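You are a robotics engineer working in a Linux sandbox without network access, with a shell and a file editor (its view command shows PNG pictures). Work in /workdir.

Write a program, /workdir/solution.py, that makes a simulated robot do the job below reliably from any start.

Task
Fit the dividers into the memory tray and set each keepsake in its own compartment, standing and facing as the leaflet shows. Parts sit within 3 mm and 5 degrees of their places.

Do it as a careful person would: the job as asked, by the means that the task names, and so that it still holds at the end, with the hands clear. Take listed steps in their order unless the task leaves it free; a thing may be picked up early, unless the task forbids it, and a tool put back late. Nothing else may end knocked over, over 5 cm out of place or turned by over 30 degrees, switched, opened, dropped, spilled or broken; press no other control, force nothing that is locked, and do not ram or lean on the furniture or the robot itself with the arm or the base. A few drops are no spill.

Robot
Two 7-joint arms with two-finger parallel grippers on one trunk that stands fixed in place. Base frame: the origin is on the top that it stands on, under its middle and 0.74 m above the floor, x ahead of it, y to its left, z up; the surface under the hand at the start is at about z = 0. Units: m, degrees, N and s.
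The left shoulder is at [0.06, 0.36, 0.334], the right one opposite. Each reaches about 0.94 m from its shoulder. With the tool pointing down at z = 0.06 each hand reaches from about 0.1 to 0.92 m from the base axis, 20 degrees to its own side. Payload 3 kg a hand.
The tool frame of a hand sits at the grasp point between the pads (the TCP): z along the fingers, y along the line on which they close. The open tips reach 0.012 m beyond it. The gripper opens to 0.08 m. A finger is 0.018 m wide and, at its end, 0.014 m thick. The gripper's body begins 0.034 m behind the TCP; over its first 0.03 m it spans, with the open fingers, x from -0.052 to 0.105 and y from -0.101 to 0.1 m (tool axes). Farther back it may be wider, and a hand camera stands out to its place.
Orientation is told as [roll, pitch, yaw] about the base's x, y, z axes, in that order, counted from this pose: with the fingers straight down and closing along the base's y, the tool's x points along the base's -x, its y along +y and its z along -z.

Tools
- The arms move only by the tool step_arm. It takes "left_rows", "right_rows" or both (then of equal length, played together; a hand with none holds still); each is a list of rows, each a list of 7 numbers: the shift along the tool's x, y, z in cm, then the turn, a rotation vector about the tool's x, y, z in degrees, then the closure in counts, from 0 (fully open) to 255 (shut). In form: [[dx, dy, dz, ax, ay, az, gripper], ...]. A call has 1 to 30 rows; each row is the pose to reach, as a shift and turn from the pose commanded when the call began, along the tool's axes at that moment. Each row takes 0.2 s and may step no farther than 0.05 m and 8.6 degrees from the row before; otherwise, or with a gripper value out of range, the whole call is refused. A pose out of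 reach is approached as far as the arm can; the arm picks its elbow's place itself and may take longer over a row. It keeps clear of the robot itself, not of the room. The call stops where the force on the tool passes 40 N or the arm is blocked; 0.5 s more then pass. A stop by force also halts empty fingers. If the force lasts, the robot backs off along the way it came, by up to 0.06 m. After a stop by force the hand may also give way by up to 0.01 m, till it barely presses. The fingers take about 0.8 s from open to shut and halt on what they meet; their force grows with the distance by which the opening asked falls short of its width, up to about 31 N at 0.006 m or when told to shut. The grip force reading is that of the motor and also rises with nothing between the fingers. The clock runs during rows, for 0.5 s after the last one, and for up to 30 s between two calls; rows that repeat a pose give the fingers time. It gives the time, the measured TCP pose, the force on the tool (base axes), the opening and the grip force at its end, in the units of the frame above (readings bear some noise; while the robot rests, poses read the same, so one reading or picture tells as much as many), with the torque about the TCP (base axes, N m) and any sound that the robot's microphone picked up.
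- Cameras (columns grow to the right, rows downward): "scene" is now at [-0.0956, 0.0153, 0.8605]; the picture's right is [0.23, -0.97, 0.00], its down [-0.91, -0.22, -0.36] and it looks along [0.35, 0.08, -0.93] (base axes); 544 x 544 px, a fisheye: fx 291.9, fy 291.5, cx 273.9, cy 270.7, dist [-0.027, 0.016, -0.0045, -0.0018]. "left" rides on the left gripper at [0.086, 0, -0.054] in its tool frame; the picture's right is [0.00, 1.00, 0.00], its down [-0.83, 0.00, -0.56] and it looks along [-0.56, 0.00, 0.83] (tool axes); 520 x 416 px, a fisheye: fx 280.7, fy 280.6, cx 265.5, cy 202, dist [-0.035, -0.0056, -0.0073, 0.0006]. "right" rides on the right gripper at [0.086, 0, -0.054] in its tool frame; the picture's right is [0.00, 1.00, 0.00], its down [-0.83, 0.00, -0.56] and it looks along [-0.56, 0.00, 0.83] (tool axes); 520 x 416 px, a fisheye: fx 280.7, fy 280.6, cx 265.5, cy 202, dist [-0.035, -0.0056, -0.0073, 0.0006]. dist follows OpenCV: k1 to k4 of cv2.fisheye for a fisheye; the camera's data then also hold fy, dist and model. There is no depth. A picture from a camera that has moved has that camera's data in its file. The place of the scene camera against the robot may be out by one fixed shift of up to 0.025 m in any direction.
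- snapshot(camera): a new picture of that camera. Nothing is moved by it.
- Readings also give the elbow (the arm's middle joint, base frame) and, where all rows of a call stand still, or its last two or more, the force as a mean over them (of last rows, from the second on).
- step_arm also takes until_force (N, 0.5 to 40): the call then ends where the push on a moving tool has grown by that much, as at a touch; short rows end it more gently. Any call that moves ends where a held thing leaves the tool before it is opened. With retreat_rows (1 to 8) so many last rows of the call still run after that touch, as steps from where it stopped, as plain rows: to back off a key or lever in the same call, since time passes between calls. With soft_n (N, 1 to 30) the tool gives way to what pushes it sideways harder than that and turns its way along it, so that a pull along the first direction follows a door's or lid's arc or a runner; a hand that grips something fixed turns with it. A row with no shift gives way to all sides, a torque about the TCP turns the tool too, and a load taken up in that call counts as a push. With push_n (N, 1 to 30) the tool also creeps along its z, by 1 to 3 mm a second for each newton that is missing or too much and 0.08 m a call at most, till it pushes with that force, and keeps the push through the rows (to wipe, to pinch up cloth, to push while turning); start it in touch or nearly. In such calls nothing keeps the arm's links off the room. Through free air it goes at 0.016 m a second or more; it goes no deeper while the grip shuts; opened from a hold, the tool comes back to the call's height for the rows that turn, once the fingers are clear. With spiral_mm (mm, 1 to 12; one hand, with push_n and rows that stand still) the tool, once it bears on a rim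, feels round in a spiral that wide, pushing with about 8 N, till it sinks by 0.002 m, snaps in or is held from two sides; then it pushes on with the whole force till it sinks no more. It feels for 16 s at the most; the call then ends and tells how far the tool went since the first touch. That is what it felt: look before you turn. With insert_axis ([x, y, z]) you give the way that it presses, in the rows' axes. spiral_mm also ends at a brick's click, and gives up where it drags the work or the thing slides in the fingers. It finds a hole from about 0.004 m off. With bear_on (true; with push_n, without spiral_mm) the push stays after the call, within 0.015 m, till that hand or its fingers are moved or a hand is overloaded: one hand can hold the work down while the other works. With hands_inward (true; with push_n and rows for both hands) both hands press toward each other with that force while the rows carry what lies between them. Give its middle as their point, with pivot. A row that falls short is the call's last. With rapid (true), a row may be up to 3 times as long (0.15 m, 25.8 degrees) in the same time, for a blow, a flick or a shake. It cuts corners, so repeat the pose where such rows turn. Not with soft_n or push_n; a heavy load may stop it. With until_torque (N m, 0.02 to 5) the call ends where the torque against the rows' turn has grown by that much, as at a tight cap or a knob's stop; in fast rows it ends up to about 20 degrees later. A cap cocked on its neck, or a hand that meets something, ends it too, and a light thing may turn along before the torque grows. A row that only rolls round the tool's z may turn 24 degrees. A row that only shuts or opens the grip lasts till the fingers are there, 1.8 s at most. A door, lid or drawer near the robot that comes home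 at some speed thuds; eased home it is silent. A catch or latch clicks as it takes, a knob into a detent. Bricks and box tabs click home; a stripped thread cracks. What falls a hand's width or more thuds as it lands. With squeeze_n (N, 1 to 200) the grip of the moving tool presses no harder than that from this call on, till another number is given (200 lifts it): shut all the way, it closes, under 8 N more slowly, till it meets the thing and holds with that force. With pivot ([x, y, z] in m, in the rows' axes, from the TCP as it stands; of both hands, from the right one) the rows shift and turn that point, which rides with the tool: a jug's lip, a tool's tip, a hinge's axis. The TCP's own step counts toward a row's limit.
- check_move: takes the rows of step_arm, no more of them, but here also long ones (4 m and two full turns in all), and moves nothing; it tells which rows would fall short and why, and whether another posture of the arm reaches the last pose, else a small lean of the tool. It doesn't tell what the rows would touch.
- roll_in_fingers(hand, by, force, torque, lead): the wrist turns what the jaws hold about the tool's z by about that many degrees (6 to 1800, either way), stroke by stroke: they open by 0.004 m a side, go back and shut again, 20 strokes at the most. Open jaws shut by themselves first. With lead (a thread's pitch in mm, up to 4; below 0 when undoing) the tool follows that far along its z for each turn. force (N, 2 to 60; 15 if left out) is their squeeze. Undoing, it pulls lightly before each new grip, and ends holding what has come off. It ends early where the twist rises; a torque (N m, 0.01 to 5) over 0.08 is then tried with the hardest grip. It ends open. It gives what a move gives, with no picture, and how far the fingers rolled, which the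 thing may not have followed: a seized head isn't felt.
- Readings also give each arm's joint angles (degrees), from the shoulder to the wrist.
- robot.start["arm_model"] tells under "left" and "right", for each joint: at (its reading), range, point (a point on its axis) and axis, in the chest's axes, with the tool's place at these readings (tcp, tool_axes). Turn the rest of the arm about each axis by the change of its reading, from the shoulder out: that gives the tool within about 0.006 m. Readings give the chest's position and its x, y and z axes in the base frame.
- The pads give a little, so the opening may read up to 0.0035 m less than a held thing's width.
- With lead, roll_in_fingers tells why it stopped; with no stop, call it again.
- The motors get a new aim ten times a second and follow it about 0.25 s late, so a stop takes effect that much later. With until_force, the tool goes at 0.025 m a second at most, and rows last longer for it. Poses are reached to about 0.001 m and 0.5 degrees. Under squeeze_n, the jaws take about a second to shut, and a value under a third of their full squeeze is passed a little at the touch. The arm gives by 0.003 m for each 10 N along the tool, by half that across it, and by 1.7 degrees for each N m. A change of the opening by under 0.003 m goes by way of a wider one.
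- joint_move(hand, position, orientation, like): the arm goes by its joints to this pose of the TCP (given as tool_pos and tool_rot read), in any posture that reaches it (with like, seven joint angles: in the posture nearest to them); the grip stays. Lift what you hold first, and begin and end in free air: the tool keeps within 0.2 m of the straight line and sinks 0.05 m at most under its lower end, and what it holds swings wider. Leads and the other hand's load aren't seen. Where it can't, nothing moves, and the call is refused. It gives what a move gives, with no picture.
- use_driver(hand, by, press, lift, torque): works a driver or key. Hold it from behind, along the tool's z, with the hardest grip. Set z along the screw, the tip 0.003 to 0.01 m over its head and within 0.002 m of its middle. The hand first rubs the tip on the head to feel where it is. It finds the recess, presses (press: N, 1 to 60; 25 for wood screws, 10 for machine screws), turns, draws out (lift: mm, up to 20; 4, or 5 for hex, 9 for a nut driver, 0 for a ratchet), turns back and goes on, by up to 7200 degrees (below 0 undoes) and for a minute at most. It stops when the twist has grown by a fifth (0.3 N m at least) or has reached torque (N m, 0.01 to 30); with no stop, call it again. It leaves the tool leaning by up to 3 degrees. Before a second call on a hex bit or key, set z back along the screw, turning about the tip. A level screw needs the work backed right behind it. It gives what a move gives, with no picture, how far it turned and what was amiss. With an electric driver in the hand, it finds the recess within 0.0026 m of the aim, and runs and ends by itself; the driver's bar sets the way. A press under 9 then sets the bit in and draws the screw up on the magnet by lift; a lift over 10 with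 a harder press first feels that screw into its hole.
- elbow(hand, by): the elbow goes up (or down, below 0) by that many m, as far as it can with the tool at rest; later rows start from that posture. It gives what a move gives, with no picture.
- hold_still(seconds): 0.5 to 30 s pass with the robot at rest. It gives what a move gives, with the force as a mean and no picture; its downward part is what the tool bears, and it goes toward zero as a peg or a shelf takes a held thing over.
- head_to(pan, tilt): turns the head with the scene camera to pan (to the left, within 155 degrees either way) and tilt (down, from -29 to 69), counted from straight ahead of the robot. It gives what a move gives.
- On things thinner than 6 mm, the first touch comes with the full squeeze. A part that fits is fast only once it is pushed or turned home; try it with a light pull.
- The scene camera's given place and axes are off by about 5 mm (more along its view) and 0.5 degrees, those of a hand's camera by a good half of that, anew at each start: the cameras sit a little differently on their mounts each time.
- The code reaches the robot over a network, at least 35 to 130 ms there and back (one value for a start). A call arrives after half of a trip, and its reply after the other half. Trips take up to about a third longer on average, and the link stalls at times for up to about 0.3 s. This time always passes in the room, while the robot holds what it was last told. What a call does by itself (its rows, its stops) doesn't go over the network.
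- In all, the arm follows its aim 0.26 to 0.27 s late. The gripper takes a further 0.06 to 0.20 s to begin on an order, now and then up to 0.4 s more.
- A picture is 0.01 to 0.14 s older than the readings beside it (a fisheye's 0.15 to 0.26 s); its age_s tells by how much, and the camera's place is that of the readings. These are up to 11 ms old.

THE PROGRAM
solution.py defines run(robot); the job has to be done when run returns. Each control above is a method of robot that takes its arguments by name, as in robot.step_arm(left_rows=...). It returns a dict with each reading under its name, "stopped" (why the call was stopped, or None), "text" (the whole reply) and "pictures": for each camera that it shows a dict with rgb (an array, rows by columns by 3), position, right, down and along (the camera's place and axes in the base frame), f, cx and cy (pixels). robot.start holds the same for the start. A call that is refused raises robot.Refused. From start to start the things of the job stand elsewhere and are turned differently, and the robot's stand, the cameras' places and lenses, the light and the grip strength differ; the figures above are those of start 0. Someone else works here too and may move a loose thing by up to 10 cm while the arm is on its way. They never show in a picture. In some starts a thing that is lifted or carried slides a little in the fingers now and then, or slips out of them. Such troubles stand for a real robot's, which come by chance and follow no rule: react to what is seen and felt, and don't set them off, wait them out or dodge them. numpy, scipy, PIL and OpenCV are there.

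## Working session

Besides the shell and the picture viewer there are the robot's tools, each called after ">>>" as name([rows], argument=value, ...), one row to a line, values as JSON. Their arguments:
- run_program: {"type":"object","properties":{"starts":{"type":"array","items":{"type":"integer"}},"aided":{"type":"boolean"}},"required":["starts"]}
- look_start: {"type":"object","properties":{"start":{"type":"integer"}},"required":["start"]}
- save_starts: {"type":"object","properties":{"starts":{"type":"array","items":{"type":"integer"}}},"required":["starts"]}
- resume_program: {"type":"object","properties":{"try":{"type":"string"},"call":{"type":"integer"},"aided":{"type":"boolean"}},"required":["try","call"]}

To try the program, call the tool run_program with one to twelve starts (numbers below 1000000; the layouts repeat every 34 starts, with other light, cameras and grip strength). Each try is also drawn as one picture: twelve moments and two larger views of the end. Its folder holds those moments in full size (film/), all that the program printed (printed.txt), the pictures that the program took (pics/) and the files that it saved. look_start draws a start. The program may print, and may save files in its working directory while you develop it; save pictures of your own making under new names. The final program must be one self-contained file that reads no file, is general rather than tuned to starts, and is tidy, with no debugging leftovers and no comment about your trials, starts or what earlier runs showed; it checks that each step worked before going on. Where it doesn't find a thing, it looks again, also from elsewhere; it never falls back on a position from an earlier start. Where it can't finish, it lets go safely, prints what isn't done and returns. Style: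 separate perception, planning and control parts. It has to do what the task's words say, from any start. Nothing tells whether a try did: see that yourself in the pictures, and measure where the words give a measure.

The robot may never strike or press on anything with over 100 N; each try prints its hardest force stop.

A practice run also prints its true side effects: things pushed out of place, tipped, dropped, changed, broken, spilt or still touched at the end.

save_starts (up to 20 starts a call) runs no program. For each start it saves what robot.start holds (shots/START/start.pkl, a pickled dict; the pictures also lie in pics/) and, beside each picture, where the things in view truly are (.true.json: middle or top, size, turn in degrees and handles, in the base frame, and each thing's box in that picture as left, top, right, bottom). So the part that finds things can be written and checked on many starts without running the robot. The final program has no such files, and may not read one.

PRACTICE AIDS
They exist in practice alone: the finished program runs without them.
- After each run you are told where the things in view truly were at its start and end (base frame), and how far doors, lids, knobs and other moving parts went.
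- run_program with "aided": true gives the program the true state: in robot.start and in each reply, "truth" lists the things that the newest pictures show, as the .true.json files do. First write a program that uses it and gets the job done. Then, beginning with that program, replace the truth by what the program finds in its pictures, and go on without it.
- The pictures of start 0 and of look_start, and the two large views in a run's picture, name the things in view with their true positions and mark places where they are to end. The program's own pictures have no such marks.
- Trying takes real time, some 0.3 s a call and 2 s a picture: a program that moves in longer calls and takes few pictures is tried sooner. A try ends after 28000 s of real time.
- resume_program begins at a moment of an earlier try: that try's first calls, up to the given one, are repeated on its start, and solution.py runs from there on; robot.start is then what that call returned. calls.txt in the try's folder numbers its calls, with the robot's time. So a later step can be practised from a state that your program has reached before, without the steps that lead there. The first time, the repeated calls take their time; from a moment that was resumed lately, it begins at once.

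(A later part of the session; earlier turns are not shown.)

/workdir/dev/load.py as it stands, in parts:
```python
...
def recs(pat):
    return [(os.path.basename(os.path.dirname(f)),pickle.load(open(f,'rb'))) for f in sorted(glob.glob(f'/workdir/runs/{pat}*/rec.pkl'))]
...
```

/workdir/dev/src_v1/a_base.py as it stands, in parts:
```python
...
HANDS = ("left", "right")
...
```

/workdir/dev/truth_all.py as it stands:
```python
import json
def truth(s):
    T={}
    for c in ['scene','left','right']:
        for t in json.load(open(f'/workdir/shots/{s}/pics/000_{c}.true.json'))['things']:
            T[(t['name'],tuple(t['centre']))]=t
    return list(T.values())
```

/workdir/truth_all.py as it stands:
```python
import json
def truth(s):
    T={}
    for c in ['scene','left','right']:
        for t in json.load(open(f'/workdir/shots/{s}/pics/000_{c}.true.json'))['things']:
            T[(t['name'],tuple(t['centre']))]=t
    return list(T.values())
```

```bash
cd /workdir; for f in runs/013_*/notes.txt runs/016_*/notes.txt; do echo $f; grep -a "error" $f | head -5 | tr '\n' ' ' | tr -s ' '; echo; done; for f in runs/016_*/notes.txt; do grep -a "error" $f | tail -n +6 | awk '{printf "%s ", $NF}'; echo; done; cat dev/t_plan.py; sed -n 1,60p runs/016_start1/notes.txt
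```

```text
runs/013_start18/notes.txt
[73] error [-0.6 -0.2 0. ] -0.1 [106] error [ 5.6 -0.3 -0. ] 0.4 [138] error [-14.1 -0.1 0. ] 0.1 [170] error [-7.1 -0.4 -0. ] -0.3 [203] error [-3.9 -0.2 -0. ] -0.2 
runs/013_start22/notes.txt
[72] error [ 1.8 -0.4 0. ] 0.1 [104] error [ 1.7 -0.4 0. ] 0.2 [135] error [0.9 0.3 0. ] 0.3 [167] error [-2.5 0.7 -0. ] 0.1 [200] error [2.6 0.2 0. ] -0.3 
runs/013_start31/notes.txt
[72] error [-1.3 0.4 -0. ] 0.0 [105] error [-12. 1.3 0. ] -0.1 [137] error [-2.9 0.3 0. ] 0.3 [169] error [-0.7 -0.6 0. ] -0.7 [202] error [ 2.7 -0. 0. ] -0.3 
runs/013_start33/notes.txt
[71] error [ 0.9 -0.9 -0. ] 0.1 [104] error [ 1.5 -0.5 0. ] 0.1 [145] error [2.4 1.1 0. ] -0.6 [211] error [ 0.3 -0.5 0. ] 0.1 [240] error [-2.7 -3.9 -0. ] 1.2 
runs/016_start0/notes.txt
[206] error [ 0.7 -0.2 -3.2] [-0. -2.2 0. ] 0.62 [510] error [-2. 3.3 0. ] [0. 0. 0.5] 0.82 [543] error [2.8 0.5 0. ] [ 0. 0. -0.] 0.67 [578] error [ 0.3 -0.5 0. ] [0. 0. 2.] 0.87 [642] error [-0.3 1.8 0. ] [0. 0. 0.3] 0.62 
runs/016_start1/notes.txt
[78] error [-0.2 0.7 0.5] [ 0. -0. 0.] 0.89 [110] error [0.6 0.6 0.6] [ 0. -0.3 0. ] 0.91 [433] error [ 1.7 -1.6 0. ] [ 0. 0. -0.] 0.77 [467] error [0.3 1. 0. ] [0. 0. 0.] 0.74 [497] error [-1.3 0.3 0. ] [0. 0. 3.] 0.75 
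runs/016_start5/notes.txt
[73] error [-0. 2.5 -3.7] [ 0. -0.2 0.1] 0.74 [126] error [-1.7 0.1 7.9] [0. 5.3 0.1] 0.83 [336] error [-0.8 0.9 0. ] [ 0. 0. -0.] 0.9 [368] error [1.6 2.3 0. ] [ 0. 0. -0.3] 0.86 [397] error [1.3 0.7 0. ] [ 0. 0. -0.] 0.77 
0.95 0.79 0.88 0.66 
0.78 0.87 0.98 0.89 0.79 
0.86 0.72 0.84 
exec(open('/workdir/dev/load.py').read())
def true_scene(s):
    st=pickle.load(open(f'shots/{s}/start.pkl','rb'))
    sc=Scene(); cam=Camera(); v=View(st['pictures']['scene'],cam,sc.table,balls_of(st))
    sc.table=v.table=measure_table(v); T=truth(s)
    sc.tray.pose=tpose([x for x in T if x['name']=='memory tray'][0]); sc.align_head(v); sc.table=v.table=measure_table(v)
    sc.find_furniture(v); sc.find_dividers(v); sc.survey(v)
    sc.tray.pose=tpose([x for x in T if x['name']=='memory tray'][0])
    for p in sc.parts:
        tt=[x for x in T if x['name']==NAMES[p.name]]
        if tt and not p.is_divider: p.pose=tpose(tt[0])
    return sc
def cached_scene(s):
    f=f'/tmp/scene{s}.pkl'
    if not os.path.exists(f):
        sc=true_scene(s); pickle.dump((sc.table.low,sc.table.high,[t.pose for t in (sc.tray,sc.holder,sc.leaflet,*sc.parts)]),open(f,'wb'))
    lo,hi,P=pickle.load(open(f,'rb')); sc=Scene(); sc.table=Table(lo,hi)
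    for t,p in zip((sc.tray,sc.holder,sc.leaflet,*sc.parts),P): t.pose=p
    return sc
if __name__=='__main__':
  for s in map(int,sys.argv[1:]):
    sc=cached_scene(s); pl=Planner(sc); out=[]; t0=time.time()
    for p in sc.parts:
        if p.pose is None: out.append('?'); continue
        for k in range(4):
            t=time.time(); m=pl.next_move(p); t=time.time()-t
            if m is None: out.append(f'[NONE {p.name} {p.pose[:2,3].round(2)}]'); break
            load=load_of(m.part.solid,inverse(m.hold))
            a=Space(sc,m.hand).path(PARKED,m.pick.joints); b=Space(sc,m.hand,load=load).path(m.pick.joints,m.place.joints)
            ln=np.degrees(np.arcsin(-m.hold[2,0]));out.append(f"{m.hand[0]}{m.cost:.0f}"+(f'/{ln:.0f}' if abs(ln)>1 else '')+(f'g{m.grip.cost:.0f}' if m.grip.cost>.9 else '')+(f'T{t:.0f}' if t>8 else '')+(f'^{m.place.lift*1000:.0f}' if m.place.lift and len(sys.argv)<4 else '')+('' if m.final else f'(stage {m.part.name} {m.part.pose[:2,3].round(2)} {tilt_of(m.hold@DOWN):.0f})')+('' if a and b and len(a)+len(b)==2 else f'<{a and len(a)},{b and len(b)}>'))
            m.part.pose=m.place.frame
            if m.final: break
        p.pose=sc.target(p); p.fitted=True
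    print(s,*out,round(time.time()-t0),flush=True)
[24] left 4 calibrated 0.92 [0.3517 0.2423] -1.16 [-1.9771 -0.9671 -5.3986] [-0.1222 -0.0737 -0.0181]
[41] right 4 calibrated 0.87 [0.3516 0.2424] -1.36 [ 3.7391  2.0447 -2.004 ] [-0.014  -0.0102 -0.0816]
[41] long divider left 8.1 True Grip(width=4, tips=10.5, angle=0, x=-93, y=0, cost=5) 0
[47]   see long divider [390.7 497.4   6. ] 90.81 c2.8 v1.00 e0.99
[50]   see long divider [391.  497.3   6. ] 90.85 c2.7 v0.64 e0.94
[54]   gripped 0.0035 4 [-0.7  0.6  0.3]
[61]   tray [351.7 242.2] -1.08 0.93
[61]   held [-0.6  0.  -3.2] [-0.  -1.1 -0. ] 0.44 0.57 0.58 0.56
[64]   tray [351.7 242.1] -1.09 0.83
[64]   held [-0.2 -0.   1.9] [ 0.   1.8 -0. ] 0.62 0.73 0.68 0.7
[66]    over [ 1.  -0.1 27.2  0.9  0.8 35.5] [-0.6 -1.4  0.4] [-0.01  0.05  0.01]
[67]    in [ 0.6  0.  18.6  0.5  0.9 26.9] [-0.8  0.6 -0.4] [0.02 0.04 0.02]
[69]    over [ 0.3 -0.7 20.   0.1 -0.3 28.3] [ 0.6  1.7 -0.5] [ 0.05  0.02 -0.02]
[70]    in [ 0.3 -0.8 19.3  0.3 -0.4 19.6] [-0.2 -0.4 -0.1] [-0.02  0.02 -0.01]
[71]    stop: stopped in row 15 (left hand): the force on the tool changed by as much as was asked; the commanded pose now l
[72]    home [ 0.4 -0.6  1.2  0.4 -0.2  1.1] [-0.4  0.2  0.3] [0. 0. 0.]
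[73]   released 0.0069
[78]   tray [352.1 242.4] -1.06 0.93
[78]   error [-0.2  0.7  0.5] [ 0. -0.  0.] 0.89
[78] long divider left 7.5 True Grip(width=4, tips=10.5, angle=0, x=-93, y=0, cost=5) 0
[81]   see long divider [432.5 497.9   6. ] 90.78 c2.7 v0.99 e0.99
[84]   see long divider [433.  497.1   6. ] 90.85 c2.5 v0.64 e0.99
[87]   gripped 0.0037 4 [ 0.1 -0.2 -0.7]
[94]   tray [351.7 242.5] -1.11 0.92
[94]   held [ 0.   0.  -0.1] [ 0. -0.  0.] 0.84 0.85
[97]   tray [351.8 242.4] -1.08 0.85
[97]   held [ 0.1  0.  -0.1] [-0.  -0.1  0. ] 0.84 0.6
[98]    over [ 1.1  0.3 27.7  0.9  1.1 36.8] [-0.2 -0.4 -1.4] [-0.03 -0.   -0.04]
[99]    in [ 1.5  0.4 20.2  1.3  1.2 29.3] [-0.1  0.1 -0.1] [-0.01  0.02 -0.02]
[101]    over [ 0.5 -0.5 19.1  0.3 -0.1 28.2] [ 0.  -0.2  0.8] [ 0.05  0.04 -0.04]
[102]    in [-0.2 -0.6 18.8 -0.2 -0.7 18.7] [ 0.6 -0.5 -0.5] [-0.    0.04  0.04]
[103]    stop: stopped in row 16 (left hand): the force on the tool changed by as much as was asked; the commanded pose now l
[104]    home [-0.  -0.4 -0.8 -0.  -0.5 -0.9] [-0.6 -0.5  0. ] [ 0.01 -0.01  0.03]
[105]   released 0.0067
[110]   tray [352.  242.8] -0.94 0.89
[110]   error [0.6 0.6 0.6] [ 0.  -0.3  0. ] 0.91
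[110] short divider left 10.1 False Grip(width=np.float64(53.03932187463521), tips=10.5, angle=15, x=np.float64(-57.8467875173176), y=np.float64(-15.499999999999996), cost=4.0) 20
[114]   see short divider [264.9 495.8   6. ] 90.78 c2.4 v0.86 e0.96
[117]   see short divider [264.8 495.7   6. ] 90.69 c1.9 v0.87 e0.96
[121]   gripped 0.0034 53.03932187463521 [-0.   0.3  0.3]
[122] SETBACK Setback the fingers didn't close on it
[123] short divider left 12.4 True Grip(width=4, tips=10.5, angle=0, x=62, y=0, cost=5) 15
[127]   see short divider [264.7 482.    6. ] 94.33 c-0.1 v0.73 e0.45
[127] SETBACK Setback it isn't where it was
[202]    stop: stopped (left hand): the force on the tool passed its limit at 50 N (the readings are from after the stop); th
[202]    travel: the left arm didn't get where it was sent
[203]    stop: stopped (left hand): the force on the tool passed its limit at 40 N (the readings are from after the stop); th
[203]    travel: the left arm didn't get where it was sent
[204]    stop: stopped (left hand): the force on the tool passed its limit at 40 N (the readings are from after the stop); th
[204]    travel: the left arm didn't get where it was sent
[204] GIVEUP short divider the left arm didn't get where it was sent
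[204] short divider left 12.3 False Grip(width=np.float64(98.46410161513774), tips=10.5, angle=-30, x=np.float64(-46.5), y=np.float64(26.846787517317598), cost=5.0) 20
[208]   see short divider [291.6 513.1   6. ] 91.1 c0.6 v0.99 e0.39
[208] SETBACK Setback it isn't where it was
[283]    stop: stopped (left hand): the force on the tool passed its limit at 86 N (the readings are from after the stop); th
[283]    travel: the left arm didn't get where it was sent
[284]    stop: stopped (left hand): the force on the tool passed its limit at 42 N (the readings are from after the stop); th
[284]    travel: the left arm didn't get where it was sent
[285]    stop: stopped (left hand): the force on the tool passed its limit at 40 N (the readings are from after the stop); th
[285]    travel: the left arm didn't get where it was sent
```

```bash
cd /workdir; export OMP_NUM_THREADS=1 OPENBLAS_NUM_THREADS=1; cat > dev/t_moved.py <<'E'
exec(open('/workdir/dev/load.py').read())
# report things whose true place jumps while not near a hand
for name,L in recs(sys.argv[1]):
    last={}; st={}
    for i,(n,k,r) in enumerate(L):
        if not isinstance(r,dict): continue
        st.update(r)
        T=r.get('truth') or []
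        for t in T:
            if 'divider' in t['name'] and 'holder' not in t['name']: continue
            c=np.array(t['centre']); key=t['name']
            if key in last and np.linalg.norm(c-last[key][1])>0.008:
                d=min(np.linalg.norm(np.array(st[h+'_tool_pos'])-c) for h in HANDS)
                if c[2]<0.03 and abs(c[2]-last[key][1][2])<0.002 or t.get('tilt',0)>20 and d>0.05: print(name,last[key][0],i,key,last[key][1],'->',c,last[key][2],t['yaw'],t.get('tilt'),round(d,2))
            last[key]=(i,c,t['yaw'])
E
python dev/t_moved.py 013; python dev/t_moved.py 016; python - <<'E'
exec(open('/workdir/dev/load.py').read())
L=dict(recs('016'))['016_start1']
for i in (114,117,127,208):
    print(i,[(t['name'][:7],t['centre'],t['yaw'],t.get('tilt')) for t in L[i][2]['truth'] if 'divider' in t['name']])
print(L[114][2]['truth'][0])
E
```

```text
013_start18 211 212 beach photo block [ 0.236 -0.382  0.009] -> [ 0.255 -0.287  0.009] -42.0 -42.0 0 0.1
016_start0 18 292 divider holder [0.379 0.445 0.008] -> [0.395 0.424 0.008] -61.0 -75.0 0 0.12
016_start0 510 511 toy lighthouse [0.491 0.121 0.023] -> [0.493 0.024 0.023] 137.0 105.0 0 0.13
114 [('long di', [0.352, 0.274, 0.022], 179.0, 0), ('long di', [0.352, 0.212, 0.022], 179.0, 0), ('short d', [0.265, 0.496, 0.018], -89.0, 0), ('short d', [0.307, 0.496, 0.018], -89.0, 0), ('short d', [0.349, 0.497, 0.018], -89.0, 0)]
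117 [('long di', [0.352, 0.274, 0.022], 179.0, 0), ('long di', [0.352, 0.212, 0.022], 179.0, 0), ('short d', [0.265, 0.496, 0.018], -89.0, 0), ('short d', [0.307, 0.496, 0.018], -89.0, 0), ('short d', [0.349, 0.497, 0.018], -89.0, 0)]
127 [('long di', [0.352, 0.274, 0.022], 179.0, 0), ('long di', [0.352, 0.212, 0.022], 179.0, 0), ('short d', [0.272, 0.497, 0.018], -76.0, 0), ('short d', [0.313, 0.508, 0.018], -76.0, 0), ('short d', [0.355, 0.516, 0.018], -76.0, 7)]
208 [('long di', [0.352, 0.274, 0.022], 179.0, 0), ('long di', [0.352, 0.212, 0.022], 179.0, 0), ('short d', [0.272, 0.497, 0.018], -76.0, 0), ('short d', [0.313, 0.508, 0.018], -76.0, 0), ('short d', [0.355, 0.516, 0.018], -76.0, 7)]
{'name': 'memory tray', 'centre': [0.352, 0.243, 0.017], 'size': [0.27, 0.208, 0.034], 'yaw': -1.0, 'tilt': 0, 'foot_top_z': [0.0, 0.034]}
```

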